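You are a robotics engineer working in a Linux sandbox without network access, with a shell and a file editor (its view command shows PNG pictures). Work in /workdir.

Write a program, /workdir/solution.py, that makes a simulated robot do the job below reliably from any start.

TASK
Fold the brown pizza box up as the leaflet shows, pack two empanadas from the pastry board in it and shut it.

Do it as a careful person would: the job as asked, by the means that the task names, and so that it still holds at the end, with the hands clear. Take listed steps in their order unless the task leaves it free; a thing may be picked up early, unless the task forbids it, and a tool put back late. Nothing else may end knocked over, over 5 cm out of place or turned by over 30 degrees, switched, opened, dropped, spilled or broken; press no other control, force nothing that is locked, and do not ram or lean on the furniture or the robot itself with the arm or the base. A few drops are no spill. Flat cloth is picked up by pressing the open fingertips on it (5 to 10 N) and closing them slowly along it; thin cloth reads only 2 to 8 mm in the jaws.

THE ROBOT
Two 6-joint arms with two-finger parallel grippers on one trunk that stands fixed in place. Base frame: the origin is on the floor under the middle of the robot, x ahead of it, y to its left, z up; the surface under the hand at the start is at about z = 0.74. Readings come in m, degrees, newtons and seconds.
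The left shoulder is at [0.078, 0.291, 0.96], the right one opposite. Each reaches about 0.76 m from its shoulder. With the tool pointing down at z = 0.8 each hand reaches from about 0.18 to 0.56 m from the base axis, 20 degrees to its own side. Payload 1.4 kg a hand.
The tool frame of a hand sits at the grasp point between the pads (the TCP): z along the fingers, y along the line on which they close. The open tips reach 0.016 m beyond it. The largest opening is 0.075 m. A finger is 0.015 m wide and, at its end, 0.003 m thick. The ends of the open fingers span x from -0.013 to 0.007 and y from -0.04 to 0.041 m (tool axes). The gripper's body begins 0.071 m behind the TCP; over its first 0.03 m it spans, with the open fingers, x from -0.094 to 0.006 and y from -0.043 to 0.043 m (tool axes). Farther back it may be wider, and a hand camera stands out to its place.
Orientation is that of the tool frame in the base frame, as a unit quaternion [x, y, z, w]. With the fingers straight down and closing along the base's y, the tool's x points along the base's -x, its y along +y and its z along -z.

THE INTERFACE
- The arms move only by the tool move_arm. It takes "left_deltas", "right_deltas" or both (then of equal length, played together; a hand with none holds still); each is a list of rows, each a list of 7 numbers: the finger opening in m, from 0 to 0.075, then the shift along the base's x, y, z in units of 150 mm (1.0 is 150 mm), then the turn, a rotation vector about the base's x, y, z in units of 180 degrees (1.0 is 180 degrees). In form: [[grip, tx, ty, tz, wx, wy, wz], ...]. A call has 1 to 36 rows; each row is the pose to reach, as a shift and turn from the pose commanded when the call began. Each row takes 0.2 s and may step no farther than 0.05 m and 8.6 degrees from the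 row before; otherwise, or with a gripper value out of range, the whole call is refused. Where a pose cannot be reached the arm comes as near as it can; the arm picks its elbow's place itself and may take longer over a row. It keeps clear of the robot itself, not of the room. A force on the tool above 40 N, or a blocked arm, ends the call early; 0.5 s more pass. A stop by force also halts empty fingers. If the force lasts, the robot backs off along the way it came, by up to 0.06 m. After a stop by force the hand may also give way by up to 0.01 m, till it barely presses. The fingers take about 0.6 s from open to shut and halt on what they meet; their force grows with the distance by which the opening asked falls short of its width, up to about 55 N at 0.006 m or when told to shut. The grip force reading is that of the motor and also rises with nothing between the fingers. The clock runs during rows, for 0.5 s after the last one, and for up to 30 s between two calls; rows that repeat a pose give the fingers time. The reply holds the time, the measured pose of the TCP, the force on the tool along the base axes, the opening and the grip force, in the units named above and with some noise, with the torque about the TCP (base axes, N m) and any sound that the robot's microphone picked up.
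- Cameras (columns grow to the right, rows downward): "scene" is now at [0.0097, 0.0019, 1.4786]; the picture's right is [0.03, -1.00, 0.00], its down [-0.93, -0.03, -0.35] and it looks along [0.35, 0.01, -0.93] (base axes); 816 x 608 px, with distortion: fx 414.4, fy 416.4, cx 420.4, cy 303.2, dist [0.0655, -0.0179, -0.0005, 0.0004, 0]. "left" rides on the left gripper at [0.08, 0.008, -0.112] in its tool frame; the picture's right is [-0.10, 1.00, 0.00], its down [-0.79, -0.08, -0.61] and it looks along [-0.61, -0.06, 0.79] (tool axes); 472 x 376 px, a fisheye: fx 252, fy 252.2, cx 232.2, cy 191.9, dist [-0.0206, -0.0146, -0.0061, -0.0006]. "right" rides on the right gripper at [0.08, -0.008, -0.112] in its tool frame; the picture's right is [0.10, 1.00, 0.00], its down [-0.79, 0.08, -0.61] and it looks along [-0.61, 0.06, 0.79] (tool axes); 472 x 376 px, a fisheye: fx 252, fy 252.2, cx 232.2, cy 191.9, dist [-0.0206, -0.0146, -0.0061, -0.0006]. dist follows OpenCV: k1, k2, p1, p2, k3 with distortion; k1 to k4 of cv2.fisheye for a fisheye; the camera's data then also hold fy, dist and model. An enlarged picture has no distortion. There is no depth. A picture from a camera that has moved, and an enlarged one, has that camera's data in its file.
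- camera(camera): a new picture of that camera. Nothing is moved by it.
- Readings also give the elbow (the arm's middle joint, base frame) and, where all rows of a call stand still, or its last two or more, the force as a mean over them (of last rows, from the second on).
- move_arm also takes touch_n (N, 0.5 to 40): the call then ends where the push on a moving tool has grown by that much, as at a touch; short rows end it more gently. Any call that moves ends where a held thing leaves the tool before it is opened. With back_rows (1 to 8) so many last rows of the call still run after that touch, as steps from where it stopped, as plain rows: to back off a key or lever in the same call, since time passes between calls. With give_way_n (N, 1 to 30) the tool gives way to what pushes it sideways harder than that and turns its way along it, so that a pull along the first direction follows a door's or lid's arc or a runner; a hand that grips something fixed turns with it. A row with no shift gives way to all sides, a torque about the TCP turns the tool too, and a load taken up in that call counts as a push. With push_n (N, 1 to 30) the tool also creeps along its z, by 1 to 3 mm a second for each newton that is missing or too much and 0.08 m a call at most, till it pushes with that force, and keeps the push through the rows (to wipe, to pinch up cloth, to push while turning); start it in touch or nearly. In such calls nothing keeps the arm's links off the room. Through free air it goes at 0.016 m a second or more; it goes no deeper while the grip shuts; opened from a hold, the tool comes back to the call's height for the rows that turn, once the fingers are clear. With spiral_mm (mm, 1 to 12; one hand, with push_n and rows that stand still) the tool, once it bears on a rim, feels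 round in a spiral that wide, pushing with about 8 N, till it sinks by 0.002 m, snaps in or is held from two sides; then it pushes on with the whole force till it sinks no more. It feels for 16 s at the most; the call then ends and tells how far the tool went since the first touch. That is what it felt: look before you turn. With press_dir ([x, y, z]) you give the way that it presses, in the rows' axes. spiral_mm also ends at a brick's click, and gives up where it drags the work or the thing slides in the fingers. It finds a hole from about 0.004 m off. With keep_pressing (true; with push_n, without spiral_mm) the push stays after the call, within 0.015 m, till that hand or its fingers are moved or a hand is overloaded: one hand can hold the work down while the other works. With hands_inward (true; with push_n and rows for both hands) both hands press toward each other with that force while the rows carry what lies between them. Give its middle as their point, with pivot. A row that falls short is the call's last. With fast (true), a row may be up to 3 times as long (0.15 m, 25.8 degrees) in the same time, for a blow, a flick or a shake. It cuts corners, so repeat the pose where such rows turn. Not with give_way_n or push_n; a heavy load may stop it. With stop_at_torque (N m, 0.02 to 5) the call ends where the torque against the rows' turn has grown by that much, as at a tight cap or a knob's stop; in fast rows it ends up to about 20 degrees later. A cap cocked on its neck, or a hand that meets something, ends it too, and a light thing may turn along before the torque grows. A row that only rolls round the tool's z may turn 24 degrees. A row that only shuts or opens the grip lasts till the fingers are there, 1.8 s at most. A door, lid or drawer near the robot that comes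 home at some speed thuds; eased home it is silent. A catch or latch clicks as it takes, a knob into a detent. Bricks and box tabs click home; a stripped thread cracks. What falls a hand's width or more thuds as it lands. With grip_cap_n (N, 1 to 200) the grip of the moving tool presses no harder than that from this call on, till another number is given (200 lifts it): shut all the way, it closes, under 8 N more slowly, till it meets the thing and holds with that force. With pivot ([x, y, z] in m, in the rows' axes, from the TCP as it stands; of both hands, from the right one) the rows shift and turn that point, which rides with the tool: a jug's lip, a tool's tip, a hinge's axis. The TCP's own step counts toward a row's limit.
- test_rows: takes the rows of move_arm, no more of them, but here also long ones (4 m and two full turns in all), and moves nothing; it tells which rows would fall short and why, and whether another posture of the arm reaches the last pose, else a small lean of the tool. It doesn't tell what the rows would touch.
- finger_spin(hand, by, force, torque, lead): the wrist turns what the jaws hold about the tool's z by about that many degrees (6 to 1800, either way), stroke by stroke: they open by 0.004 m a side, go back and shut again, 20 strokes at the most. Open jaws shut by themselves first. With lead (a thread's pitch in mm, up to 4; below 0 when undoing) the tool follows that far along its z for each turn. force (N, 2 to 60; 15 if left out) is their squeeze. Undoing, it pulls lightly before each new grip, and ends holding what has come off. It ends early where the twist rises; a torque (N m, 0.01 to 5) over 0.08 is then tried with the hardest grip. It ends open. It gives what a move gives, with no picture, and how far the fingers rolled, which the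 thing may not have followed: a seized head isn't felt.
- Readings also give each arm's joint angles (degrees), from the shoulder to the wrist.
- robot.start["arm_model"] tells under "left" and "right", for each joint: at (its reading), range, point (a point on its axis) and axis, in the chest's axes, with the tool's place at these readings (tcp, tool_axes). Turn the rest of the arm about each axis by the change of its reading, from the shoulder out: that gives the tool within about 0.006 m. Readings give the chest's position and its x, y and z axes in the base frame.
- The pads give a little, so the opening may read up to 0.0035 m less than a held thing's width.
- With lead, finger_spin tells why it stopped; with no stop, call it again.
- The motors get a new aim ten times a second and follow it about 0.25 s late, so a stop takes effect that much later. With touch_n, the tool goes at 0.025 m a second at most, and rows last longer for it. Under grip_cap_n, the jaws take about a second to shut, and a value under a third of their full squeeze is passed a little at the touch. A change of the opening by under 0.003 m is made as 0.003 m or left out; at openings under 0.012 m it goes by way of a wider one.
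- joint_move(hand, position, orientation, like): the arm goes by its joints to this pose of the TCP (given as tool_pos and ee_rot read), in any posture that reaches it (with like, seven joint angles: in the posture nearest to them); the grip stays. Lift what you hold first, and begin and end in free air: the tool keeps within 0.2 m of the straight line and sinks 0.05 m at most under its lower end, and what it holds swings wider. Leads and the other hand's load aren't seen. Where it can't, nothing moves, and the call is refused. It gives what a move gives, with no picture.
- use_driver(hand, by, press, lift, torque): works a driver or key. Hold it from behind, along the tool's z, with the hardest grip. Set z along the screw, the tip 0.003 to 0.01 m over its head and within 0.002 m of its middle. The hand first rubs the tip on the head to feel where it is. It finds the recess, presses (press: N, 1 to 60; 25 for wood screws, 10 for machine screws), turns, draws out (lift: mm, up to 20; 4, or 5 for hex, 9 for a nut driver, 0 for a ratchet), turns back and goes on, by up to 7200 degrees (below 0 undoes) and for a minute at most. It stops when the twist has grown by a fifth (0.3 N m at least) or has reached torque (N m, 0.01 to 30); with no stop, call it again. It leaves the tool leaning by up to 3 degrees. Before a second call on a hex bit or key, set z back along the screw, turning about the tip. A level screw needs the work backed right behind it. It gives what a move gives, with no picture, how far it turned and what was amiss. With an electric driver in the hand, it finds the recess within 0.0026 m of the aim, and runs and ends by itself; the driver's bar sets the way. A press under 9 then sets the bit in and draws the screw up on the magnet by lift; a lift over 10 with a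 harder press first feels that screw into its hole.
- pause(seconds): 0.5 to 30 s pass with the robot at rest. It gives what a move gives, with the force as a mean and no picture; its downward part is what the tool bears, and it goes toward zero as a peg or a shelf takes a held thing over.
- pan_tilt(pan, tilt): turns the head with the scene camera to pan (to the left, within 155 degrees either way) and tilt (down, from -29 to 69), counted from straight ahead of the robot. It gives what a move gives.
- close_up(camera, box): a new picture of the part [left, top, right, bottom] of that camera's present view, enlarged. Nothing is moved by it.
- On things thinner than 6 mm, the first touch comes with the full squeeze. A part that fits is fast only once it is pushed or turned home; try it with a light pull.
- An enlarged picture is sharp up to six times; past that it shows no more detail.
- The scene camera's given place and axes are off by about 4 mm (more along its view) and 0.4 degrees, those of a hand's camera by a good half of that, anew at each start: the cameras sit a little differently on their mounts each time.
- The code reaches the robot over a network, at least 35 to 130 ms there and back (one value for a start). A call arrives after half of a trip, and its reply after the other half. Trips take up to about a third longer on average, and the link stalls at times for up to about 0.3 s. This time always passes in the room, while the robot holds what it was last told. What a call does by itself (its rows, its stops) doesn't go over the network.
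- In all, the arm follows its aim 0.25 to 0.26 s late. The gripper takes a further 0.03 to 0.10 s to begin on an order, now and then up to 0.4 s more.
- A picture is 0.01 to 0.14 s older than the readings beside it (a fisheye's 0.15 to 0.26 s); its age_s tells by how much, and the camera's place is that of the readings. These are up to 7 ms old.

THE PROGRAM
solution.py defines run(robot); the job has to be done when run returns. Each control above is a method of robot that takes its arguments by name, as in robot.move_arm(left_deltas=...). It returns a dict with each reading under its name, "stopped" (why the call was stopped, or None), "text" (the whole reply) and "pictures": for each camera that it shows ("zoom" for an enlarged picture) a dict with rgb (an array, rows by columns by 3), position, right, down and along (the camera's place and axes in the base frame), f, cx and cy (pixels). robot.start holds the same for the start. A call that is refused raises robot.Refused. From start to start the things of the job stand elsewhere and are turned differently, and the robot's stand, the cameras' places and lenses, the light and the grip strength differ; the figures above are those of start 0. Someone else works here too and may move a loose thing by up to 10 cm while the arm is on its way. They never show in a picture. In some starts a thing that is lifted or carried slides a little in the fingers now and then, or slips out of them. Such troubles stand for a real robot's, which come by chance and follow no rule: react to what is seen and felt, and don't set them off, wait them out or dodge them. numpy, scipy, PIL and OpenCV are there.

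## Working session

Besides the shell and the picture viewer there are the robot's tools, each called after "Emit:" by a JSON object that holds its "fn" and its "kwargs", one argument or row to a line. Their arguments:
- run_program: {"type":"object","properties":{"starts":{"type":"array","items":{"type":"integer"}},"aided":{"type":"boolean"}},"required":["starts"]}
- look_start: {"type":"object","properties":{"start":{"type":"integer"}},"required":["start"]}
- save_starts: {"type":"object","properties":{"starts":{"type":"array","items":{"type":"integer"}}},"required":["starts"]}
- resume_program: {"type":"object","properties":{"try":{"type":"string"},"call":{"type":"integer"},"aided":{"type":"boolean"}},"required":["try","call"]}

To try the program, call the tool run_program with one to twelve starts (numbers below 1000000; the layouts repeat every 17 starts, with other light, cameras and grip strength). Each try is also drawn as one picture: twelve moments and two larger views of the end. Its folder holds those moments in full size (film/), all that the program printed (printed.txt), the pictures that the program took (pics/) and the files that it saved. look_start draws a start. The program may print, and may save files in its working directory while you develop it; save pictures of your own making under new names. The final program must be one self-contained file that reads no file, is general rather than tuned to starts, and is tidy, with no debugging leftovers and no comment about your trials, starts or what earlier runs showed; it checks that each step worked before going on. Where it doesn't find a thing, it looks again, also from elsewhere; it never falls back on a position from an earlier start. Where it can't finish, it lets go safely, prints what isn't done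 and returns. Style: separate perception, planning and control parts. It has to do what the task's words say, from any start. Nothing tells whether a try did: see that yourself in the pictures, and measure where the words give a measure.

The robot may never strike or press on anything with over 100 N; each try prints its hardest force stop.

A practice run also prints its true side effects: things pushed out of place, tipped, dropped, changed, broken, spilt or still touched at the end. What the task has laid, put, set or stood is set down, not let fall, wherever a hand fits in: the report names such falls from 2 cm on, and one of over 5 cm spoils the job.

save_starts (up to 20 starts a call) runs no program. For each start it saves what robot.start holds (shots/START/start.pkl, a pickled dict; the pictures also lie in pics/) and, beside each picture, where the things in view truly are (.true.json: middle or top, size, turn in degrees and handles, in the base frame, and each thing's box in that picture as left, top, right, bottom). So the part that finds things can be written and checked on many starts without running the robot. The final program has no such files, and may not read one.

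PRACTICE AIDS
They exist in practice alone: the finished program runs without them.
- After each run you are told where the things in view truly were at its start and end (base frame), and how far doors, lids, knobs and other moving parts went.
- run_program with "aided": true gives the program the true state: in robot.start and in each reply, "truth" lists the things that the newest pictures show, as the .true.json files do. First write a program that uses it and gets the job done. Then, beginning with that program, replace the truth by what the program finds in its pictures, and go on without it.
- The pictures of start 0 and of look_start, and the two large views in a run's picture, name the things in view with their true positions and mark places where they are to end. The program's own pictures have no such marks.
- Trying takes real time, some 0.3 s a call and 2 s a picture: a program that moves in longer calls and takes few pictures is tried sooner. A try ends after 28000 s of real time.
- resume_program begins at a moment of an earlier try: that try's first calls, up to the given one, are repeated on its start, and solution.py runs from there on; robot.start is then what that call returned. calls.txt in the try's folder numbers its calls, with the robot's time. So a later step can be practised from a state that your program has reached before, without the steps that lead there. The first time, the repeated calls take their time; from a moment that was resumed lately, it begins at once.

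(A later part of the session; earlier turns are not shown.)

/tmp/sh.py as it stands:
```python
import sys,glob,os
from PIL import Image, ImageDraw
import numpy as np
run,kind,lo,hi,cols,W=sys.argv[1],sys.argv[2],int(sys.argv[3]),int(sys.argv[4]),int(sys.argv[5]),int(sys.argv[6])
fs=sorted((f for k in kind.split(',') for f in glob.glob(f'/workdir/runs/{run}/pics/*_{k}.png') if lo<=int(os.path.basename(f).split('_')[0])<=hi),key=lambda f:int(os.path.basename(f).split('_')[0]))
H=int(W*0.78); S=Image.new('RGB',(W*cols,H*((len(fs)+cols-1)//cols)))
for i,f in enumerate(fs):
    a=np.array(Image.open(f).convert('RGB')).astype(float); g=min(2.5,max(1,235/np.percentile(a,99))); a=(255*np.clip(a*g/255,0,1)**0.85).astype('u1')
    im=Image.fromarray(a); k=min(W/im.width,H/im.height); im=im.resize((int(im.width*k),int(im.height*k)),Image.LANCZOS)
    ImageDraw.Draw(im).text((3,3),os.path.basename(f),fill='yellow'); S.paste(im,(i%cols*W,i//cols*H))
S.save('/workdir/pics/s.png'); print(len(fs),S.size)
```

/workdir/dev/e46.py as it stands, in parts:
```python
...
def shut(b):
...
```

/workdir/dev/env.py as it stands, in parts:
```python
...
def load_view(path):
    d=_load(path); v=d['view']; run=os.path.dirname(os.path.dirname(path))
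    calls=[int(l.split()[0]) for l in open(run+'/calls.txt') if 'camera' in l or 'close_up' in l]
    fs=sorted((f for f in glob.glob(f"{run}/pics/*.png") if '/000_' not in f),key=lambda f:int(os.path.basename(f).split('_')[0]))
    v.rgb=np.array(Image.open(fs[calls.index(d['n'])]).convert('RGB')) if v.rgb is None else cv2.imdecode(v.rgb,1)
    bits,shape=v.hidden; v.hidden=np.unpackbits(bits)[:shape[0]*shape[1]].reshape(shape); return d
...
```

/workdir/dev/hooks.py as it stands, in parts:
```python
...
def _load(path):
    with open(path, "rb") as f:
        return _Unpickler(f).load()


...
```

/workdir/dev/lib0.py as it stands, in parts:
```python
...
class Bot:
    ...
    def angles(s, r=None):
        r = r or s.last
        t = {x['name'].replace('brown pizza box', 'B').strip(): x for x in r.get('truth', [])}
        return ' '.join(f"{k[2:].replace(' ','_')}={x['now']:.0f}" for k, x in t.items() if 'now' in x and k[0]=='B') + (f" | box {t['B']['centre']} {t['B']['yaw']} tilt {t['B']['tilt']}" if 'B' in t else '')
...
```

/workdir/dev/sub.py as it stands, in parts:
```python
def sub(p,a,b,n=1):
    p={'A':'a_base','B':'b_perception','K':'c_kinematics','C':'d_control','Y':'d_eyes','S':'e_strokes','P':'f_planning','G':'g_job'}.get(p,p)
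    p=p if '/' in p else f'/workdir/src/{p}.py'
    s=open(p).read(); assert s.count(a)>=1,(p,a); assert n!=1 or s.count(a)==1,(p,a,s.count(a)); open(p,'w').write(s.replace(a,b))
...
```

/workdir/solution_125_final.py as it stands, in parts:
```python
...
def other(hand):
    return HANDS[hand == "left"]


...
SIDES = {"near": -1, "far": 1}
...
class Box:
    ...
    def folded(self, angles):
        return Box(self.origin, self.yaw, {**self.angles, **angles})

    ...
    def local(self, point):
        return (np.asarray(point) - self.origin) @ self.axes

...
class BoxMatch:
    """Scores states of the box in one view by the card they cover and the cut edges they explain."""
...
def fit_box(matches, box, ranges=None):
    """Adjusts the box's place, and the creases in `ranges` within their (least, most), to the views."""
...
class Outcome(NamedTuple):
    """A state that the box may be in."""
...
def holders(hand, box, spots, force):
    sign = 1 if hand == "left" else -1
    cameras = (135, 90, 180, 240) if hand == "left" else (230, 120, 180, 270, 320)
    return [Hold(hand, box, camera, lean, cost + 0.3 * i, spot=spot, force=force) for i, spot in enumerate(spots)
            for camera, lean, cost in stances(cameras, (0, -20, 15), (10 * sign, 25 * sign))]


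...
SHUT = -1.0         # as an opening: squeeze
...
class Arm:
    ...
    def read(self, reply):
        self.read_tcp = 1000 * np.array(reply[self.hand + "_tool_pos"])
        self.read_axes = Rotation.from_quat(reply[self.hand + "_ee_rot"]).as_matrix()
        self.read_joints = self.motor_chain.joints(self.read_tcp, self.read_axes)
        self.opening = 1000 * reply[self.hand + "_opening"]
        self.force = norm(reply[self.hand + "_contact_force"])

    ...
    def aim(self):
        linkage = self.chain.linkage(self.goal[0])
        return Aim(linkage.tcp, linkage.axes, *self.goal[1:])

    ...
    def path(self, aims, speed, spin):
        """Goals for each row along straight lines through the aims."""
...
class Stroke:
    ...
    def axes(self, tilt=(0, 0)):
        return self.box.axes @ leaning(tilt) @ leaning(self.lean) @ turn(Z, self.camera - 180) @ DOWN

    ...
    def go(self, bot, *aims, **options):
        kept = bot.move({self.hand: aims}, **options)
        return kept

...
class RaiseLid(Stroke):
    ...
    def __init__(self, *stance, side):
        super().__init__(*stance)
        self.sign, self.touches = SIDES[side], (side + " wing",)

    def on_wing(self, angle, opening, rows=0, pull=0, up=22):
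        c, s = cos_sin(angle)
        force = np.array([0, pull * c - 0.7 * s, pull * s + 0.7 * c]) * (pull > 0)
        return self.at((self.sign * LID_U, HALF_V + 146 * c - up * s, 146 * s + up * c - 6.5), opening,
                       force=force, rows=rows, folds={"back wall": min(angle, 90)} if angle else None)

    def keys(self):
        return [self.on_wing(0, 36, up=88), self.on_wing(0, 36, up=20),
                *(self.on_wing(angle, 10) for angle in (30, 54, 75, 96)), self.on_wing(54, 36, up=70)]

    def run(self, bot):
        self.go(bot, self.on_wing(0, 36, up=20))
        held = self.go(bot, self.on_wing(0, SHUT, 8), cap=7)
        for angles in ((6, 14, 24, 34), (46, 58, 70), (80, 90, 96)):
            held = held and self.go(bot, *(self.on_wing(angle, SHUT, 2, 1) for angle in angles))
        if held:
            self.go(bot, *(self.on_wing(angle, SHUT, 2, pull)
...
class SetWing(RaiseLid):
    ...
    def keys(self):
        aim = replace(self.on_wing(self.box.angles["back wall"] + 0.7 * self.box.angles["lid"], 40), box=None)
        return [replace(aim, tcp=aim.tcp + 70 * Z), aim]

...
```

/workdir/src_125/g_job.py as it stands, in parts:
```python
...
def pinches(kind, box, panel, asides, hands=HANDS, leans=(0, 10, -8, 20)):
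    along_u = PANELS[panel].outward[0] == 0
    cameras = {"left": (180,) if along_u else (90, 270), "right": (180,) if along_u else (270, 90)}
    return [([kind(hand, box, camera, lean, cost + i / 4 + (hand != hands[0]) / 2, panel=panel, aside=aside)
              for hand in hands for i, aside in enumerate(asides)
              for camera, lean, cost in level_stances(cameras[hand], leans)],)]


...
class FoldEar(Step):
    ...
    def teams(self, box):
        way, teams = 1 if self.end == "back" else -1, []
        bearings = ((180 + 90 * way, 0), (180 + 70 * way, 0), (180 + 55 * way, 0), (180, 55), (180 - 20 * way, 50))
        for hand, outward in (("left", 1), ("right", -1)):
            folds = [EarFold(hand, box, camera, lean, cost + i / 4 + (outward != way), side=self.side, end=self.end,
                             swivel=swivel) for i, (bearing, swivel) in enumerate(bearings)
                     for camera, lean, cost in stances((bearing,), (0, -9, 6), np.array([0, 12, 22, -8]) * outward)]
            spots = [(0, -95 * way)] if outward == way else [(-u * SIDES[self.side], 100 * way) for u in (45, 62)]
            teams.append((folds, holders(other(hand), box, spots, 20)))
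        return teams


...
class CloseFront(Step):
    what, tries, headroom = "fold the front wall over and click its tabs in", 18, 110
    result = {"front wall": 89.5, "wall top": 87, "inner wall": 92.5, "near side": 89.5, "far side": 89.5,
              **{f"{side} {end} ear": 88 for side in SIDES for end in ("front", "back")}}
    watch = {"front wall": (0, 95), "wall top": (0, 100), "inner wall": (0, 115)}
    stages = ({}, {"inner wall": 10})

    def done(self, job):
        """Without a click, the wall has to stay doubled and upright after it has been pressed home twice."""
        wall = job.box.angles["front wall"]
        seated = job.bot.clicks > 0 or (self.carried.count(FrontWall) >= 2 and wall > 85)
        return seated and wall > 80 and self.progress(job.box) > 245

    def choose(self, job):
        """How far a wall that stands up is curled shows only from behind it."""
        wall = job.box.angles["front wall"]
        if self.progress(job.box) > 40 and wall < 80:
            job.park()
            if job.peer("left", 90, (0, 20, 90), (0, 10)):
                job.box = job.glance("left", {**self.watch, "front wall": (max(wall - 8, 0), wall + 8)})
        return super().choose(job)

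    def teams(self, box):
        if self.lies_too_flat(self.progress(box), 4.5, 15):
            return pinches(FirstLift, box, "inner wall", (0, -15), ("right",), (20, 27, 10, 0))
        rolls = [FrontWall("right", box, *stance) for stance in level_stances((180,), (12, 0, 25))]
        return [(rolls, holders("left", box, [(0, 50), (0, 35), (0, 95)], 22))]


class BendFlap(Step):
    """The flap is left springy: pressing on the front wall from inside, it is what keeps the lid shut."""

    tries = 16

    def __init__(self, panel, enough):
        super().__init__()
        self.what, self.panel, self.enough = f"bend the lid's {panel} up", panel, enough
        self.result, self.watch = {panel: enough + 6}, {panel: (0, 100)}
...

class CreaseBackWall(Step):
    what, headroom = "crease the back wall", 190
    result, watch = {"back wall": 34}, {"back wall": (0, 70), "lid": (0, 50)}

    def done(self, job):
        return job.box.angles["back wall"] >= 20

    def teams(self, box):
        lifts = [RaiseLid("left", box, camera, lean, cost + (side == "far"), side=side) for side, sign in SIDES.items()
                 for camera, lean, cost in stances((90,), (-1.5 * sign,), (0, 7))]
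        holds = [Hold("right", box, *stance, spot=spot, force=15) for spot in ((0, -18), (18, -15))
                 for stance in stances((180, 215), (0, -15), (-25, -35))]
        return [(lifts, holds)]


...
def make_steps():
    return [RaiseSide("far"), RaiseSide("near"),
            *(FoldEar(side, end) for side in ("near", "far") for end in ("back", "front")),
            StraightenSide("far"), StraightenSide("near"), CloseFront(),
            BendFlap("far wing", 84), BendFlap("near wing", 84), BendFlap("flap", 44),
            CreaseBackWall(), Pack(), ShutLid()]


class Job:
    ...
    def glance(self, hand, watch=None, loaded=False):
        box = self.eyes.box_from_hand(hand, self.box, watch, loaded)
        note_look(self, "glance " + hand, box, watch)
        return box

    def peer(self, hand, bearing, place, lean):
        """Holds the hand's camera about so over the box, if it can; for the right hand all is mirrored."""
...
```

```bash
cd /workdir && cat > dev/flap4.py <<'E'
exec(open('/workdir/dev/env.py').read())
import re
for run in sorted(glob.glob('/workdir/runs/'+sys.argv[1])):
    L=open(run+'/log.txt').read().split('\n')
    a=[int(l.split()[0]) for l in L if "STEP bend the lid's flap" in l]; b=[int(l.split()[0]) for l in L if "STEP crease" in l]
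    if not a or not b: continue
    out=[]
    for p in sorted(glob.glob(run+'/views/*.pkl'),key=lambda f:int(os.path.basename(f)[:-4])):
        n=int(os.path.basename(p)[:-4])
        if not a[0]<n<=b[0]+10: continue
        d=load_view(p)
        if d['tag'] not in ('left','scene'): continue
        v,box=d['view'],d['box']; m=BoxMatch(v,box)
        f=fit_box([m],box,{'flap':(0,100)})
        out.append(f"{d['tag'][0]}{f.angles['flap']:.0f}/{d['truth'].get('flap',0):.0f}")
    print(os.path.basename(run),' '.join(out),flush=True)
E
(python3 dev/flap4.py '123*' > /tmp/a.txt &  python3 dev/flap4.py '121*' > /tmp/b.txt; wait); cat /tmp/a.txt /tmp/b.txt
```

```text
123_start165 l1/0 s15/19 l18/19 s28/30 l34/30 s52/49 l54/49
123_start166 l0/0 s18/18 l18/18 s30/29 l34/29 s48/50 l51/50
123_start167 l0/0 s18/18 l20/18 s30/31 l35/31 s45/44 l48/44
123_start168 l2/0 s20/18 l29/18 s36/31 l38/31 s46/46 l43/46
123_start169 l0/0 s19/18 l23/18 s27/29 l33/29 s44/48 l44/48
123_start171 l3/0 s20/19 l18/19 s32/33 l32/33 s48/51 l49/51
123_start172 l0/0 s16/17 l20/17 s34/32 l34/32 s56/55 l56/55
123_start174 l3/0 s0/16 l18/16 s32/27 l26/27 s48/46 l48/46
123_start175 l0/0 s18/17 l12/17 s30/31 l34/31 s48/47 l50/47
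123_start176 l0/0 s18/19 l24/19 s34/34 l38/34 s44/46 l50/46
123_start177 l23/0 s16/19 l27/19 s28/31 l31/31 s46/45 l46/45
123_start187 l2/0 s66/19 l20/19 s30/30 l29/30 s48/43 l50/43
121_start154 l0/0 s18/20 l23/20 s26/27 l24/27 s40/36 l44/36 s42/46 l44/46 s66/66 l68/66
121_start155 l0/0 s23/17 l28/17 s32/30 l30/30 s50/49 l46/49
121_start156 l0/0 s18/20 l22/20 s30/30 l38/30 s49/50 l46/50
121_start157 l0/0 s5/18 l17/18 s28/29 l27/29 s46/41 l48/41
121_start158 l0/0 s16/19 l9/19 s26/33 l24/33 s48/49 l52/49
121_start159 l1/0 s17/18 l20/18 s30/30 l30/30 s46/46 l50/46
121_start160 l0/0 s19/20 l20/20 s29/31 l26/31 s47/49 l47/49
121_start161 l0/0 s17/18 l25/18 s29/29 l33/29 s50/50 l50/50
121_start162 l0/0 s16/18 l20/18 s32/29 l22/29 s48/46 l46/46
121_start163 l0/0 s20/18 l22/18 s28/30 l27/30 s49/47 l46/47
121_start164 l26/0 s20/14 l14/14 s27/28 l32/28 s38/40 l42/40 s52/54 l50/54
121_start170 l0/0 s17/20 l18/20 s29/34 l28/34 s50/47 l46/47
```

```bash
cd /workdir && ls runs/125_start178/pics | grep png | sort -n | tr '\n' ' ' | sed 's/.png//g' | cut -c1-1100; python3 /tmp/sh.py 125_start178 zoom 400 700 4 400; grep -n "class Surroundings" -A75 src/b_perception.py | tail -32
```

```text
000_left 000_right 000_scene 004_scene 005_zoom 006_zoom 007_scene 014_zoom 030_zoom 031_scene 038_zoom 053_zoom 054_scene 059_left 065_left 071_left 076_left 082_left 087_left 093_left 097_zoom 100_left 108_left 121_right 126_right 132_right 135_right 140_right 146_right 151_right 157_zoom 160_right 168_right 178_left 199_zoom 202_left 217_zoom 218_scene 221_left 241_zoom 244_left 267_zoom 270_right 276_left 321_zoom 324_left 344_zoom 348_left 353_right 400_zoom 403_right 408_left 428_zoom 432_left 437_right 457_zoom 460_right 465_left 485_zoom 486_zoom 487_scene 490_left 502_zoom 503_scene 506_right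 511_left 532_zoom 535_right 540_left 552_zoom 553_zoom 554_scene 557_left 568_zoom 569_scene 570_zoom 571_scene 574_left 585_zoom 586_scene 589_right 610_zoom 613_right 635_zoom 638_left 644_right 696_zoom 700_left 719_zoom 722_left 742_zoom 745_left 764_zoom 768_left 787_zoom 790_left 810_zoom 813_left 830_zoom 833_left 853_zoom 856_left 875_zoom 878_left 896_zoom 899_left 924_zoom 925_zoom 926_scene 929_right 940_zoom 941_scene 944_left 963_zoom 966_left 981_zoom 985_left 1010_zoom 10
15 (1600, 1248)
449-                self.heights = np.maximum(self.heights, np.minimum(behind_foot * self.LEAN, 285), dtype=np.float32)
450-                drawn = cv2.morphologyEx(hull & like_card, cv2.MORPH_OPEN, disc(2))
451-                self.drawings += [np.insert(self.low + self.CELL * outline[:, 0], 2, self.table, 1)
452-                                  for outline in cv2.findContours(drawn, cv2.RETR_EXTERNAL, cv2.CHAIN_APPROX_SIMPLE)[0]]
453-            elif area > 12000 or food:
454-                self.food |= hull > 0
455-                self.board |= (convex(cv2.morphologyEx(blob & ~crusts, cv2.MORPH_OPEN, disc(1))) > 0) & (area > 12000)
456-            elif area > 400:
457-                self.heights = np.maximum(self.heights, blob * np.float32(110))
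458-        self._padded = {}
459-
460-    def padded(self, margin, at_food):
461-        if (margin, at_food) not in self._padded:
462-            heights = np.maximum(self.heights, self.food * np.float32(0 if at_food else BOARD_HEIGHT + EMPANADA_HEIGHT))
463-            self._padded[margin, at_food] = cv2.dilate(heights, disc(np.ceil(margin / self.CELL)))
464-        return self._padded[margin, at_food]
465-
466-    def cells(self, points):
467-        index = np.round((points[:, :2] - self.low) / self.CELL).astype(int)[:, ::-1]
468-        return tuple(np.clip(index, 0, self.size - 1).T)
469-
470-    def clear_of(self, points, margin, at_food=False):
471-        heights = self.padded(margin, at_food)[self.cells(points)]
472-        return not np.any((heights > 0) & (points[:, 2] - self.table < heights + margin / 2))
473-
474-    def on_board(self, place):
475-        return self.board[self.cells(place[None])][0]
476-
477-    def on_table(self, points, margin):
478-        """Whether those of the points that lie at the table's height have the table under them."""
479-        low = points[points[:, 2] < self.table + 4]
480-        return bool(np.all((low[:, 0] > self.nearest + margin) & (low[:, 1] < self.leftmost - margin)))
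```

View /workdir/pics/s.png

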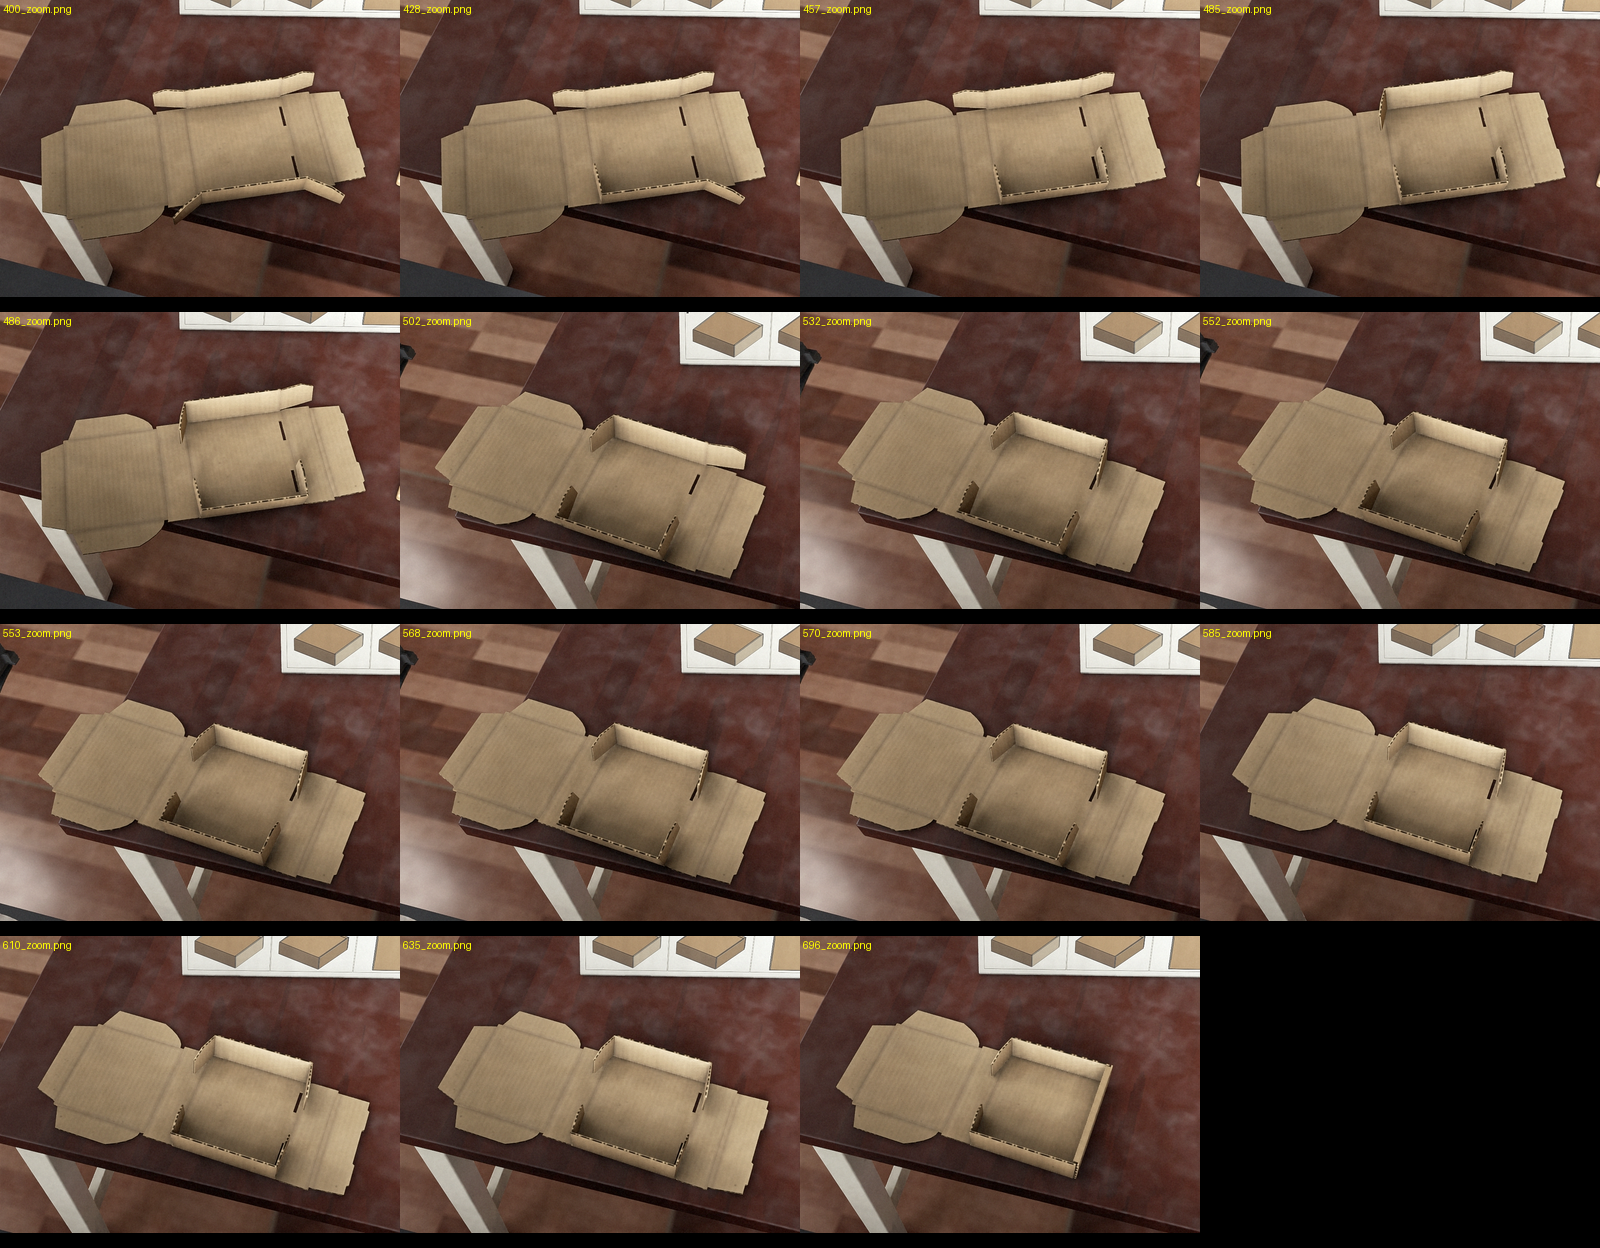

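```bash
cd /workdir && cat > dev/ears2.py <<'E'
import glob,re,collections
for k in ('NBE','FBE','NFE','FFE'):
    c=collections.Counter(); odd=[]; err=[]
    for p in sorted(glob.glob('/workdir/runs/1[012]*_start*/log.txt')+glob.glob('/workdir/runs/09[6-9]*_start*/log.txt')):
        L=open(p).read().split('\n'); seq=[]
        for i,x in enumerate(L):
            if 'LOOK' in x and k+':' in x:
                m=re.findall(rf'{k}:(-?\d+)/(-?\d+)',x)
                st=[y for y in L[:i] if 'strokes' in y][-1:]
                if m and st and 'EarFold' in st[0]: seq.append((int(m[0][0]),int(m[0][1]),re.findall(r'EarFold\(.*?\]\)',st[0])[0]))
        if seq:
            c[seq[-1][0]]+=1; err.append(seq[-1][0]-seq[-1][1])
            if len(seq)>1 or seq[-1][0]<86: odd.append((p.split('/')[3],seq))
    print(k,sorted(c.items()),'err',min(err),max(err))
    for o in odd: print('    ',*o)
E
python3 dev/ears2.py; grep -c "STEP crease" runs/1[012]*/log.txt runs/09[6-9]*/log.txt | grep -v ":[01]$"; for f in runs/1[012]*/log.txt; do echo $(grep -c "STEP bend the lid's far" $f); done | sort -n | uniq -c | tr '\n' ';'
```

```text
NBE [(86, 1), (88, 8), (90, 35), (91, 15), (92, 29), (93, 2), (94, 1)] err 0 4
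FBE [(82, 1), (84, 1), (85, 1), (86, 6), (87, 12), (88, 18), (89, 15), (90, 29), (91, 3), (92, 5)] err -1 3
     098_start74 [(85, 85, 'EarFold(left, 250, [0. 0.])')]
     105_start133 [(84, 83, 'EarFold(left, 270, [ 0. 12.])')]
     121_start160 [(82, 82, 'EarFold(left, 250, [0. 0.])')]
NFE [(86, 1), (88, 2), (90, 2)] err -1 1
FFE [(82, 1), (86, 2)] err -1 0
     110_start136 [(82, 83, 'EarFold(left, 90, [0. 0.])')]
     22 0;      9 1;     15 3;     41 4;     10 5;      1 6;      1 7;      1 8;
```

```bash
cd /workdir && grep -A11 "STEP fold the far back" runs/121_start160/log.txt | cut -c1-200; grep -A11 "STEP fold the far back" runs/123_start165/log.txt | cut -c1-200; for k in NFE FFE; do grep -h "LOOK.*$k:" runs/1[012]*/log.txt | grep -v BE: | grep -o "$k:[0-9-]*" | sort | uniq -c | tr '\n' ';'; echo;  grep -h "STEP fold the front wall" runs/1[012]*/log.txt -m1 | sed 's/.*TRUE//' | grep -o "$k=[0-9]*" | sort | uniq -c | tr '\n' ';'; echo; done; sed -n 1,191p src/f_planning.py
```

```text
349 440s STEP fold the far back ear in box [421.4 125.4  17.5] FBE=-6 FFE=-6 FS=85 NBE=90 NFE=90 NS=78 TRUE FBE=-6 FFE=-6 FS=83 NBE=89 NFE=89 NS=80 |420,127,17
349 440s strokes (EarFold(left, 250, [0. 0.]), Hold(right, 180, [-20. -10.]))
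352 446s GLANCE RIGHT [419.9 124.4  18.4]  err[-0.1 -2.6  1.4]
354 448s    Hold r tip [ -0.4 -95.7   4.4] goal [  0 -95   3] F [  0   0 -20] R26 o0  |420,127,17
357 453s GLANCE LEFT [421.2 125.1  17.4]  err[ 1.2 -1.9  0.4]
359 455s    EarFold l tip [ 97.5 108.4   6. ] goal [100 106  11] F [0 0 0] R13 o0  |420,127,17
363 459s    EarFold l tip [39.9 78.1  8.5] goal [45 77 11] F [ 0 -1  0] R7 o0 FBE=88 FS=80 |420,127,17
365 461s    EarFold l tip [67.4 37.2 10.8] goal [70 38 11] F [1 0 0] R9 o0 BW=-1 FBE=160 FFE=-5 FS=65 W=2 |420,127,17 tilt2.0
367 464s    EarFold l tip [46.6 88.2 83.4] goal [50 93 85] F [ 0 -1  0] R4 o0 FBE=82 FS=67 |420,127,17
376 478s LOOK [421.1 125.4  17.5] FBE:82/82 FS:70/? err[ 1.1 -1.6  0.5]
376 478s STEP fold the far front ear in box [421.1 125.4  17.5] FBE=82 FFE=-6 FS=70 NBE=90 NFE=90 NS=78 TRUE FBE=82 FFE=-5 FS=67 NBE=89 NFE=89 NS=80 |420,127,17
377 478s LOOK [421.1 125.6  17.5]  err[ 1.1 -1.4  0.5]
349 458s STEP fold the far back ear in box [365.3 176.4  22.2] FBE=-36 FFE=-34 FS=90 NBE=88 NFE=91 NS=80 TRUE FBE=-35 FFE=-35 FS=89 NBE=87 NFE=90 NS=80 |364,178,22
349 458s strokes (EarFold(left, 270, [ 0. 12.]), Hold(right, 230, [  0. -25.]))
352 464s GLANCE RIGHT [366.3 176.9  22.1]  err[ 2.3 -1.1  0.1]
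354 466s    Hold r tip [ -5.7 -94.6   2.5] goal [  0 -95   3] F [  0   0 -20] R26 o0  |364,178,22
357 472s GLANCE LEFT [365.3 177.6  22.2]  err[ 1.3 -0.4  0.2]
359 474s    EarFold l tip [111.5  94.7   8.4] goal [114  92  11] F [0 0 0] R8 o0 FBE=-31 FS=89 |364,178,22
363 478s    EarFold l tip [41.7 77.  10.8] goal [45 78 11] F [ 0 -1  0] R6 o0 FBE=89 |364,178,22
365 480s    EarFold l tip [73.5 34.7 14.7] goal [70 38 11] F [1 0 0] R5 o0 FBE=172 FS=81 |364,178,22
367 483s    EarFold l tip [48.  88.3 87.3] goal [50 93 85] F [ 0 -1  0] R3 o0 FBE=89 |364,178,22
376 497s LOOK [365.3 176.4  22.2] FBE:89/89 FS:83/81 err[ 1.3 -1.6  0.2]
376 497s STEP fold the far front ear in box [365.3 176.4  22.2] FBE=89 FFE=-34 FS=83 NBE=88 NFE=91 NS=80 TRUE FBE=89 FFE=-35 FS=81 NBE=87 NFE=90 NS=80 |364,178,22
376 497s strokes (EarFold(left, 90, [ 0. 12.]), Hold(right, 320, [-20. -10.]))
      1 NFE:27;      1 NFE:50;      1 NFE:74;      5 NFE:85;      4 NFE:86;      2 NFE:87;      8 NFE:88;      8 NFE:89;     19 NFE:90;     11 NFE:91;     12 NFE:92;      1 NFE:93;      1 NFE:94;
      1 NFE=73;      6 NFE=85;      3 NFE=86;      7 NFE=87;     10 NFE=88;     16 NFE=89;     21 NFE=90;      6 NFE=91;
      2 FFE:-13;      2 FFE:-14;      1 FFE:-32;      6 FFE:-6;      2 FFE:81;      1 FFE:82;      1 FFE:83;      1 FFE:84;     12 FFE:86;      6 FFE:87;     13 FFE:88;      8 FFE:89;     20 FFE:90;      2 FFE:91;      2 FFE:92;      1 FFE:93;      1 FFE:94;
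      3 FFE=82;      1 FFE=83;      4 FFE=85;      8 FFE=86;     15 FFE=87;     25 FFE=88;     12 FFE=89;      2 FFE=90;


# ---------------------------------------------------------------------------------------
# Planning: how to hold the hands, how to get them there, and where the box has to lie
# ---------------------------------------------------------------------------------------

def stances(cameras, leans_u, leans_v):
    """All (camera, lean, cost); the first value of each list is the best one."""
    return [(camera, (u, v), abs(camera - cameras[0]) / 60 + np.hypot(u - leans_u[0], v - leans_v[0]) / 20)
            for camera in cameras for u in leans_u for v in leans_v if np.hypot(u, v) <= 46]


def level_stances(cameras, leans):
    """Stances that keep both fingertips at one height: they lean toward the camera's side, or away."""
    return [(camera, lean * np.array(cos_sin(camera)), 0.3 * i + abs(lean - leans[0]) / 15)
            for i, camera in enumerate(cameras) for lean in leans]


def holders(hand, box, spots, force):
    sign = 1 if hand == "left" else -1
    cameras = (135, 90, 180, 240) if hand == "left" else (230, 120, 180, 270, 320)
    return [Hold(hand, box, camera, lean, cost + 0.3 * i, spot=spot, force=force) for i, spot in enumerate(spots)
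            for camera, lean, cost in stances(cameras, (0, -20, 15), (10 * sign, 25 * sign))]


class Planner:
    """`spare` is 1 for wider margins: when planning ahead, for a box that may end up a little off, or when wary."""

    IDEAL = np.array([385, 90, 8])      # the x, y and yaw at which the box is best within both arms' reach
    PLACES = np.array(list(itertools.product(range(250, 500, 15), range(-30, 241, 30), range(-25, 56, 10))))
    PARK = {"left": (260, 450, 980), "right": (260, -450, 980)}

    def __init__(self, arms):
        self.arms, self.surroundings = arms, None
        self.wary = False       # whether the last plan turned out to be too tight

    def shapes(self, stroke, spare):
        """The arm at each of the stroke's keys, as it will be and as it is commanded; None if one won't do."""
        arm, keys = self.arms[stroke.hand], stroke.keys()
        aims, postures = [stroke.hover(), *keys] if type(stroke).hover is not Stroke.hover else keys, []
        for aim in aims:
            q = arm.chain.joints(aim.tcp, aim.axes)
            postures.append(q)
            if not (arm.allows(q, 4 + 2 * spare) and arm.allows(arm.pushing(q, aim.wrench), 2 + 2 * spare)):
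                return None
        shapes = []
        for aim, q in zip(aims, postures):
            shape, asked = both = arm.shapes(q, aim.opening, aim.wrench)
            if (min(shape.trunk_gap + 8, asked.trunk_gap) < 8 * spare
                    or not self.surroundings.clear_of(shape.hand, 8 + 6 * spare, stroke.at_food)
                    or not self.surroundings.on_table(shape.hand, 5 * spare)
                    or (aim.box or stroke.box).distance(shape.above_tips, stroke.touches) < stroke.clearance):
                return None
            shapes.append(both)
        return shapes[-len(keys):]

    def choose(self, teams, spare=0):
        """The cheapest strokes, one for each role of a team, that reach and keep clear of everything."""
        spare = max(spare, self.wary)
        shapes = lru_cache(None)(lambda stroke: self.shapes(stroke, spare))
        teams = [team for team in teams if all(any(map(shapes, role)) for role in team)]
        choices = sorted((strokes for team in teams for strokes in itertools.product(*team)),
                         key=lambda strokes: sum(stroke.cost for stroke in strokes))
        best, widest = None, 10 + 4 * spare
        for strokes in itertools.islice((strokes for strokes in choices if all(map(shapes, strokes))), 400):
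            if len(strokes) == 1:
                return strokes
            first, second = map(shapes, strokes)
            gap = np.inf
            for a, b in reversed(list(itertools.zip_longest(first, second, fillvalue=second[-1]))):
                gap = min(gap, *(p.gap(q) for p, q in zip(a, b)))
                if gap < widest:
                    break
            if gap >= 18:
                return strokes
            if gap > widest:
                best, widest = strokes, gap
        return best

    def route(self, hand, aim, box):
        """Goals that take a hand, which is already clear of the box, to an aim."""
        arm, still = self.arms[hand], self.arms[other(hand)]
        still = still.shapes(*still.goal)
        start, end = arm.goal[0], arm.chain.joints(aim.tcp, aim.axes)
        if not arm.allows(end, 1.5):
            raise NoWay(f"the {hand} hand cannot reach")

        def moved(q, up=0, swing=0, back=0):
            linkage = arm.chain.linkage(q + swing * np.radians(25 if hand == "left" else -25) * np.eye(6)[0])
            return np.clip(arm.chain.joints(linkage.tcp + up * Z - back * X, linkage.axes),
                           *(arm.chain.limits + [0.1, -0.1]).T + arm.offsets)

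        def room(q):
            shape, asked = arm.shapes(q, max(aim.opening, arm.opening))
            return np.array([min(shape.gap(still[0]), asked.gap(still[1])) - 20, box.distance(shape.hand) - 15,
                             min(shape.trunk_gap + 8, asked.trunk_gap),
                             shape.hand[:, 2].min() - box.origin[2] - 55,
                             -9 * sum(not self.surroundings.clear_of(shape.hand, margin)
                                      for margin in (8, 4) if self.surroundings)])

        middle, needed, best = (start + end) / 2, np.minimum(np.minimum(room(start), room(end)), 0), (-np.inf, None)
        for vias in ([], [moved(middle, 70)], [moved(end, 60)], [moved(start, 80), moved(end, 80)], [moved(end, 0, 1)],
                     [moved(start, 0, 1), moved(end, 0, 1)], [moved(start, 80, 1), moved(end, 80, 1)],
                     [moved(start, 30, back=70)], [moved(end, 30, back=70)],
                     [moved(start, 80, back=90), moved(end, 80)], [moved(start, 80), moved(end, 80, back=90)],
                     [moved(start, 150), moved(end, 150)], [moved(start, 150, 1), moved(end, 150)]):
            path = []
            for a, b in zip([start, *vias], [*vias, end]):
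                length = norm(arm.chain.linkage(b).tcp - arm.chain.linkage(a).tcp)
                rows = 1 + int(max(length / 36, np.abs(b - a).max() / 0.11))
                path += [a + t * (b - a) for t in (easing(rows) if b is end else np.arange(1, rows + 1) / rows)]
            best = max(best, (min((room(q) - needed).min() for q in path), path), key=lambda pair: pair[0])
            if best[0] > -3:
                break
        note("route", hand, round(best[0]), len(best[1])) if best[0] <= -3 else None
        if best[0] < -10:
            raise NoWay(f"no free way for the {hand} hand")
        return [(q, aim.opening, NO_WRENCH) for q in best[1]]

    def lies_free(self, box, margin, overhang):
        """Whether the box's floor is on the known table, and all of the box clear of other things."""
        corners = box.corners()
        rim = np.vstack([np.linspace(c, np.roll(c, 1, 0), 8).reshape(-1, 3) for c in corners.values()])
        return (self.surroundings.on_table(corners["floor"], margin - overhang)
                and self.surroundings.clear_of(rim, margin))

    def way(self, box, goal):
        """The strokes that move the box to the goal."""
        (x, y, yaw), (goal_x, goal_y, goal_yaw) = box.place, goal.place
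        for via in ([], [box.placed(goal_x, goal_y, yaw)], [box.placed(x, y, goal_yaw)], [box.placed(x, goal_y, yaw)]):
            way = [box, *via, goal]
            if all(self.lies_free(box.placed(*a.place + t * (b.place - a.place)), 0, overhang=25)
                   for a, b in zip(way, way[1:]) for t in (0.25, 0.5, 0.75, 1)):
                strokes = self.choose(self.movers(box, way[1:]))
                if strokes:
                    return strokes
        return None

    def movers(self, box, way):
        """A wall that stands is a handle; else two hands press on panels that lie flat."""
        tows = []
        if box.angles["inner wall"] > 80:
            tows += [Tow("right", box, *stance, way=way, spot=(0, FrontWall.MIDDLE), touches=FrontWall.touches)
                     for stance in level_stances((180,), (10, 0, 22, 32))]
        for side, sign in SIDES.items():
            sag = 90 - box.angles[side + " side"]
            if sag < 22:
                tows += [Tow(hand, box, camera, lean + (sign * sag, 0), cost + 1, way=way,
                             spot=(sign * (HALF_U + 0.4 * sag), 0), touches=(side + " side",))
                         for hand, cameras in zip(HANDS, ((90, 270), (270, 90)))
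                         for camera, lean, cost in level_stances(cameras, (0, 12, 25, -10))]
        teams = [(tows,)]
        for i, spots in enumerate([(170, -145), (170, -98), (98, -98), (160, -30), (35, -98), (200, 20)]):
            if all(abs(v) < HALF_V or box.angles[wall] < 6 for v, wall in zip(spots, ("back wall", "front wall"))):
                teams.append([[Drag(hand, box, camera, lean, cost + 3 + i / 3, way=way, spot=(0, v),
                                    partner=(0, partner), shoulder=self.arms[hand].chain.base)
                               for camera, lean, cost in stances(180 - sign * np.array([90, 45, 0]), (0, 15),
                                                                 sign * np.array([15, 30]))]
                              for hand, sign, v, partner in zip(HANDS, (1, -1), spots, spots[::-1])])
        return teams

    def relocation(self, box, needs):
        """The strokes that bring the box to where the longest run of the coming needs can be met.

        A need is a function that gives the teams for a box, and the creases' angles at that time.
        """
        weights = np.array([1, 0.7, 2.5])
        costs = (np.linalg.norm((self.PLACES - self.IDEAL) * weights, axis=1)
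                 + 0.4 * np.linalg.norm((self.PLACES - box.place) * weights, axis=1))
        for spare, overhang, shortest in ((1, 0, 10), (0, 25, 10), (0, 25, 0)):
            best, most, patience = None, 0, 120
            for place in self.PLACES[np.argsort(costs)]:
                goal = box.placed(*place)

                def met(index):
                    teams, angles = needs[index]
                    state = goal.folded(angles)
                    return self.lies_free(state, 8 + 6 * spare, overhang) and self.choose(teams(state), spare)

                if box.way_to(goal) < shortest or not self.lies_free(goal, 8, overhang):
                    continue
                strokes = all(map(met, range(most, -1, -1))) and self.way(box, goal)
                if strokes:
                    best, most = strokes, next((i for i in range(most + 1, len(needs)) if not met(i)), len(needs))
                patience -= bool(best)
                if most == len(needs) or not patience:
                    break
            if best:
                note("relocation", best, best[0].way[-1].place, "spare", spare, "serves", most, "of", len(needs))
                return best
        return None
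```

```bash
cd /workdir && cat > /tmp/ed.py <<'E'
exec(open('/workdir/dev/sub.py').read())
g=open('/workdir/src/g_job.py').read()
a=g.index('class BendFlap(Step):'); b=g.index('class CreaseBackWall(Step):')
g=g[:a]+'''class SquareEar(FoldEar):
    """A back ear that stands out over the back wall would wedge it; once its side is fast, it folds further."""

    tries, needed, stages = 2, False, ()

    def done(self, job):
        return job.box.angles[self.ear] >= 85

    def far_spots(self):
        return [(-u * SIDES[self.side], v) for u, v in ((25, -35), (40, -45), (10, -20))]


class BendWing(Step):
    tries, enough, asides = 20, 84, (10, 20)

    def __init__(self, panel):
        super().__init__()
        self.what, self.panel = f"bend the lid's {panel} up", panel
        self.result, self.watch = {panel: self.enough + 6}, {panel: (0, 100)}
        self.stages = ({panel: 0}, {panel: 25})

    def done(self, job):
        return job.box.angles[self.panel] >= self.enough

    def teams(self, box):
        return pinches(FirstLift if box.angles[self.panel] < 13 else Curl, box, self.panel, self.asides)

    def review(self, job, stroke):
        """Seen from the head, the far wing looks flatter than it is."""
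        super().review(job, stroke)
        if self.panel == "far wing" and job.box.angles[self.panel] < 25:
            job.box = job.box.folded({self.panel: 1.25 * job.box.angles[self.panel]})


class BendFlap(BendWing):
    """The flap is left springy: pressing on the front wall from inside, it is what keeps the lid shut."""

    enough, asides = 44, (0, -15)

    def outcomes(self, box):
        """One stroke bends the flap only so far."""
        angle = box.angles["flap"]
        likely = np.clip(1.5 * angle + 4, 18, 90)
        ranges = {"flap": (max(angle - 8, 0), likely + 6)}
        return [Outcome({}, ranges), Outcome({"flap": likely}, ranges)]

    def measure(self, job):
        """Seen from the head, the flap looks alike at two angles; seen from its outer side, it does not."""
        if any(job.peer("left", 160, (0, v, 85), (0, 15)) for v in (300, 265, 230)):
            job.box = job.box.folded({"flap": job.glance("left", self.watch).angles["flap"]})

    def choose(self, job):
        if self.upset:
            with suppress(Setback):
                self.measure(job)
        return super().choose(job)

    def review(self, job, stroke):
        super().review(job, stroke)
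        self.measure(job)


'''+g[b:]
open('/workdir/src/g_job.py','w').write(g)
sub('G','''            spots = [(0, -95 * way)] if outward == way else [(-u * SIDES[self.side], 100 * way) for u in (45, 62)]
            teams.append((folds, holders(other(hand), box, spots, 20)))
        return teams
''','''            spots = self.far_spots() if outward == way else [(-u * SIDES[self.side], 100 * way) for u in (45, 62)]
            teams.append((folds, holders(other(hand), box, spots, 20)))
        return teams

    def far_spots(self):
        """Where the box can be held down at its other end."""
        return [(0, -95 if self.end == "back" else 95)]
''')
sub('G','''              **{f"{side} {end} ear": 88 for side in SIDES for end in ("front", "back")}}''','''              "near front ear": 88, "far front ear": 88}''')
sub('G','''CloseFront(),
            BendFlap("far wing", 84), BendFlap("near wing", 84), BendFlap("flap", 44),''','''CloseFront(),
            SquareEar("far", "back"), SquareEar("near", "back"),
            BendWing("far wing"), BendWing("near wing"), BendFlap("flap"),''')
sub('S','''                       force=force, rows=rows, folds={"back wall": min(angle, 90)} if angle else None)

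    def keys(self):
        return [self.on_wing(0, 36, up=88), self.on_wing(0, 36, up=20),
                *(self.on_wing(angle, 10) for angle in (30, 54, 75, 96)), self.on_wing(54, 36, up=70)]

    def run(self, bot):
        self.go(bot, self.on_wing(0, 36, up=20))
        held = self.go(bot, self.on_wing(0, SHUT, 8), cap=7)
        for angles in ((6, 14, 24, 34), (46, 58, 70), (80, 90, 96)):
            held = held and self.go(bot, *(self.on_wing(angle, SHUT, 2, 1) for angle in angles))
''','''                       force=force, rows=rows, folds={"back wall": min(angle, 90), "lid": 0})

    def keys(self):
        return [self.on_wing(self.slope, 36, up=88), self.on_wing(self.slope, 36, up=20),
                *(self.on_wing(angle, 10) for angle in (30, 54, 75, 96)), self.on_wing(54, 36, up=70)]

    def run(self, bot):
        self.go(bot, self.on_wing(self.slope, 36, up=20))
        held = self.go(bot, self.on_wing(self.slope, SHUT, 8), cap=7)
        for angles in ((6, 14, 24, 34), (46, 58, 70), (80, 90, 96)):
            held = held and self.go(bot, *(self.on_wing(max(angle, self.slope), SHUT, 2, 1) for angle in angles))
''')
sub('S','''        self.sign, self.touches = SIDES[side], (side + " wing",)

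''','''        self.sign, self.touches = SIDES[side], (side + " wing",)

    @property
    def slope(self):
        """Of the line from the back wall's crease to where the wing is taken."""
        return self.box.angles["back wall"] + 0.7 * self.box.angles["lid"]

''')
sub('S','''self.on_wing(self.box.angles["back wall"] + 0.7 * self.box.angles["lid"], 40)''','''self.on_wing(self.slope, 40)''')
E
python3 /tmp/ed.py && cat > /tmp/t.py <<'E'
exec(open('/workdir/dev/env.py').read())
import re
for run in sorted(glob.glob('/workdir/runs/'+sys.argv[1])):
    L=open(run+'/log.txt').read().split('\n')
    n=[int(l.split()[0]) for l in L if "STEP bend the lid's far" in l][:1]; m=[int(l.split()[0]) for l in L if "STEP bend the lid's flap" in l][-1:]
    if not n or not m: continue
    def job_of(n):
        d=_load(f'{run}/ck_{n}.pkl'); return d
    d=job_of(n[0]); 
    job=d['job'] if isinstance(d,dict) and 'job' in d else d
    if isinstance(job,tuple): job=job[0]
    P=job.planner; t=time.time()
    r=[P.choose(SquareEar(s,'back').teams(job.box.folded({s+' back ear':77}))) for s in ('far','near')]
    d=job_of(m[0]); j2=d['job'] if isinstance(d,dict) and 'job' in d else d
    if isinstance(j2,tuple): j2=j2[0]
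    got=[]
    j2.travel=lambda hand,aim: got.append(np.round(j2.box.local(aim.tcp+aim.axes@np.array([80,8,-112]))))
    j2.bot.settle=lambda *a: None
    any(j2.peer("left", 160, (0, v, 85), (0, 15)) for v in (300, 265, 230))
    cb=j2.planner.choose(CreaseBackWall().teams(j2.box.folded({'back wall':5,'lid':28,'flap':45})))
    print(os.path.basename(run),np.round(job.box.place),r,got,cb and cb[0],round(time.time()-t,1),flush=True)
E
(python3 /tmp/t.py '123*' > /tmp/a.txt 2>&1 &  python3 /tmp/t.py '121*' > /tmp/b.txt 2>&1; wait); cat /tmp/a.txt /tmp/b.txt | sed 's/  */ /g'
```

```text
123_start165 [365. 177. 22.] [(EarFold(left, 270, [6. 0.]), Hold(right, 270, [-20. -10.])), (EarFold(left, 235, [ 0. 22.]), Hold(right, 230, [-20. -10.]))] [array([-69., 366., 200.])] RaiseLid(left, 90, [1.5 7. ]) 1.3
123_start166 [384. 124. -5.] [(EarFold(left, 270, [0. 0.]), Hold(right, 270, [-20. -25.])), (EarFold(left, 270, [0. 0.]), Hold(right, 230, [ 0. -25.]))] [array([-69., 366., 200.])] RaiseLid(left, 90, [1.5 0. ]) 0.9
123_start167 [440. 90. -5.] [(EarFold(left, 250, [-9. 22.]), Hold(right, 180, [ 0. -10.])), (EarFold(left, 270, [0. 0.]), Hold(right, 230, [ 0. -25.]))] [array([-119., 366., 200.])] RaiseLid(left, 90, [1.5 0. ]) 0.6
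123_start168 [401. 116. -16.] [(EarFold(left, 270, [0. 0.]), Hold(right, 270, [-20. -25.])), (EarFold(left, 270, [0. 0.]), Hold(right, 230, [ 0. -25.]))] [array([-69., 366., 200.])] RaiseLid(left, 90, [1.5 0. ]) 0.8
123_start169 [375. 146. -5.] [(EarFold(left, 270, [6. 0.]), Hold(right, 320, [ 0. -10.])), (EarFold(left, 270, [0. 0.]), Hold(right, 230, [ 0. -25.]))] [array([-69., 366., 200.])] RaiseLid(left, 90, [1.5 7. ]) 0.9
123_start171 [380. 125. -4.] [(EarFold(left, 270, [0. 0.]), Hold(right, 270, [-20. -25.])), (EarFold(left, 270, [0. 0.]), Hold(right, 230, [ 0. -25.]))] [array([-69., 366., 200.])] RaiseLid(left, 90, [1.5 7. ]) 1.0
123_start172 [393. 98. -5.] [(EarFold(left, 270, [0. 0.]), Hold(right, 270, [-20. -25.])), (EarFold(left, 270, [0. 0.]), Hold(right, 230, [ 0. -25.]))] [array([-69., 366., 200.])] RaiseLid(left, 90, [1.5 0. ]) 1.0
123_start174 [387. 4. 5.] [(EarFold(left, 250, [-9. 22.]), Hold(right, 180, [ 0. -10.])), (EarFold(left, 250, [ 0. 12.]), Hold(right, 230, [ 0. -10.]))] [array([-69., 366., 200.])] RaiseLid(left, 90, [1.5 7. ]) 0.7
123_start175 [443. 98. -5.] [(EarFold(left, 270, [0. 0.]), Hold(right, 270, [-20. -25.])), (EarFold(left, 270, [0. 0.]), Hold(right, 230, [ 0. -25.]))] [array([-69., 366., 200.])] RaiseLid(left, 90, [1.5 0. ]) 0.7
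123_start176 [446. 121. 25.] [(EarFold(left, 250, [-9. 22.]), Hold(right, 180, [-20. -25.])), (EarFold(left, 235, [ 0. 12.]), Hold(right, 230, [-20. -25.]))] [array([-69., 366., 200.])] RaiseLid(left, 90, [1.5 0. ]) 1.4
123_start177 [384. 150. 5.] [(EarFold(left, 270, [0. 0.]), Hold(right, 270, [-20. -25.])), (EarFold(left, 270, [-9. 0.]), Hold(right, 230, [ 0. -25.]))] [array([-69., 366., 200.])] RaiseLid(left, 90, [1.5 0. ]) 1.5
123_start187 [338. 152. 25.] [(EarFold(left, 270, [ 6. 22.]), Hold(right, 230, [ 0. -25.])), None] [array([-69., 366., 200.])] RaiseLid(left, 90, [1.5 0. ]) 0.7
121_start154 [372. 120. -5.] [(EarFold(left, 270, [0. 0.]), Hold(right, 270, [-20. -25.])), (EarFold(left, 270, [0. 0.]), Hold(right, 230, [ 0. -25.]))] [array([-69., 366., 200.])] RaiseLid(left, 90, [1.5 0. ]) 1.1
121_start155 [395. 91. -6.] [(EarFold(left, 270, [0. 0.]), Hold(right, 270, [-20. -25.])), (EarFold(left, 270, [0. 0.]), Hold(right, 230, [ 0. -25.]))] [array([-69., 366., 200.])] RaiseLid(left, 90, [1.5 0. ]) 0.9
121_start156 [372. 119. -5.] [(EarFold(left, 270, [0. 0.]), Hold(right, 270, [-20. -25.])), (EarFold(left, 250, [0. 0.]), Hold(right, 230, [ 0. -25.]))] [array([-69., 366., 200.])] RaiseLid(left, 90, [1.5 0. ]) 1.5
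121_start157 [353. 33. 15.] [(EarFold(left, 250, [-9. 22.]), Hold(right, 180, [ 0. -10.])), (EarFold(left, 235, [ 0. 12.]), Hold(right, 230, [ 0. -10.]))] [array([-69., 366., 200.])] RaiseLid(left, 90, [1.5 7. ]) 1.0
121_start158 [460. 95. -4.] [(EarFold(left, 270, [0. 0.]), Hold(right, 270, [-20. -25.])), (EarFold(left, 270, [-9. 12.]), Hold(right, 270, [ 0. -25.]))] [array([-69., 366., 200.])] RaiseLid(left, 90, [1.5 0. ]) 1.4
121_start159 [445. 117. 5.] [(EarFold(left, 270, [0. 0.]), Hold(right, 270, [-20. -25.])), (EarFold(left, 270, [-9. 12.]), Hold(right, 270, [ 0. -25.]))] [array([-69., 366., 200.])] RaiseLid(left, 90, [1.5 0. ]) 1.5
121_start160 [397. 121. -5.] [(EarFold(left, 270, [0. 0.]), Hold(right, 270, [-20. -25.])), (EarFold(left, 270, [0. 0.]), Hold(right, 230, [ 0. -25.]))] [array([-69., 366., 200.])] RaiseLid(left, 90, [1.5 0. ]) 0.9
121_start161 [445. 94. -5.] [(EarFold(left, 270, [0. 0.]), Hold(right, 270, [-20. -25.])), (EarFold(left, 270, [0. 0.]), Hold(right, 230, [ 0. -25.]))] [array([-69., 366., 200.])] RaiseLid(left, 90, [1.5 0. ]) 0.7
121_start162 [370. 88. -25.] [(EarFold(left, 270, [0. 0.]), Hold(right, 270, [-20. -25.])), (EarFold(left, 270, [0. 0.]), Hold(right, 230, [ 0. -10.]))] [array([-69., 366., 200.])] RaiseLid(left, 90, [1.5 0. ]) 0.6
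121_start163 [373. 121. 5.] [(EarFold(left, 270, [0. 0.]), Hold(right, 270, [-20. -25.])), (EarFold(left, 270, [ 0. 12.]), Hold(right, 230, [ 0. -25.]))] [array([-119., 366., 200.])] RaiseLid(left, 90, [1.5 7. ]) 1.2
121_start164 [368. 91. -15.] [(EarFold(left, 270, [6. 0.]), Hold(right, 320, [ 0. -10.])), (EarFold(left, 270, [0. 0.]), Hold(right, 230, [ 0. -10.]))] [array([-69., 366., 200.])] RaiseLid(left, 90, [1.5 0. ]) 0.8
121_start170 [368. 150. 15.] [(EarFold(left, 270, [0. 0.]), Hold(right, 270, [-20. -25.])), (EarFold(left, 235, [ 0. 12.]), Hold(right, 230, [-20. -10.]))] [array([-69., 366., 200.])] RaiseLid(left, 90, [1.5 0. ]) 1.2
```

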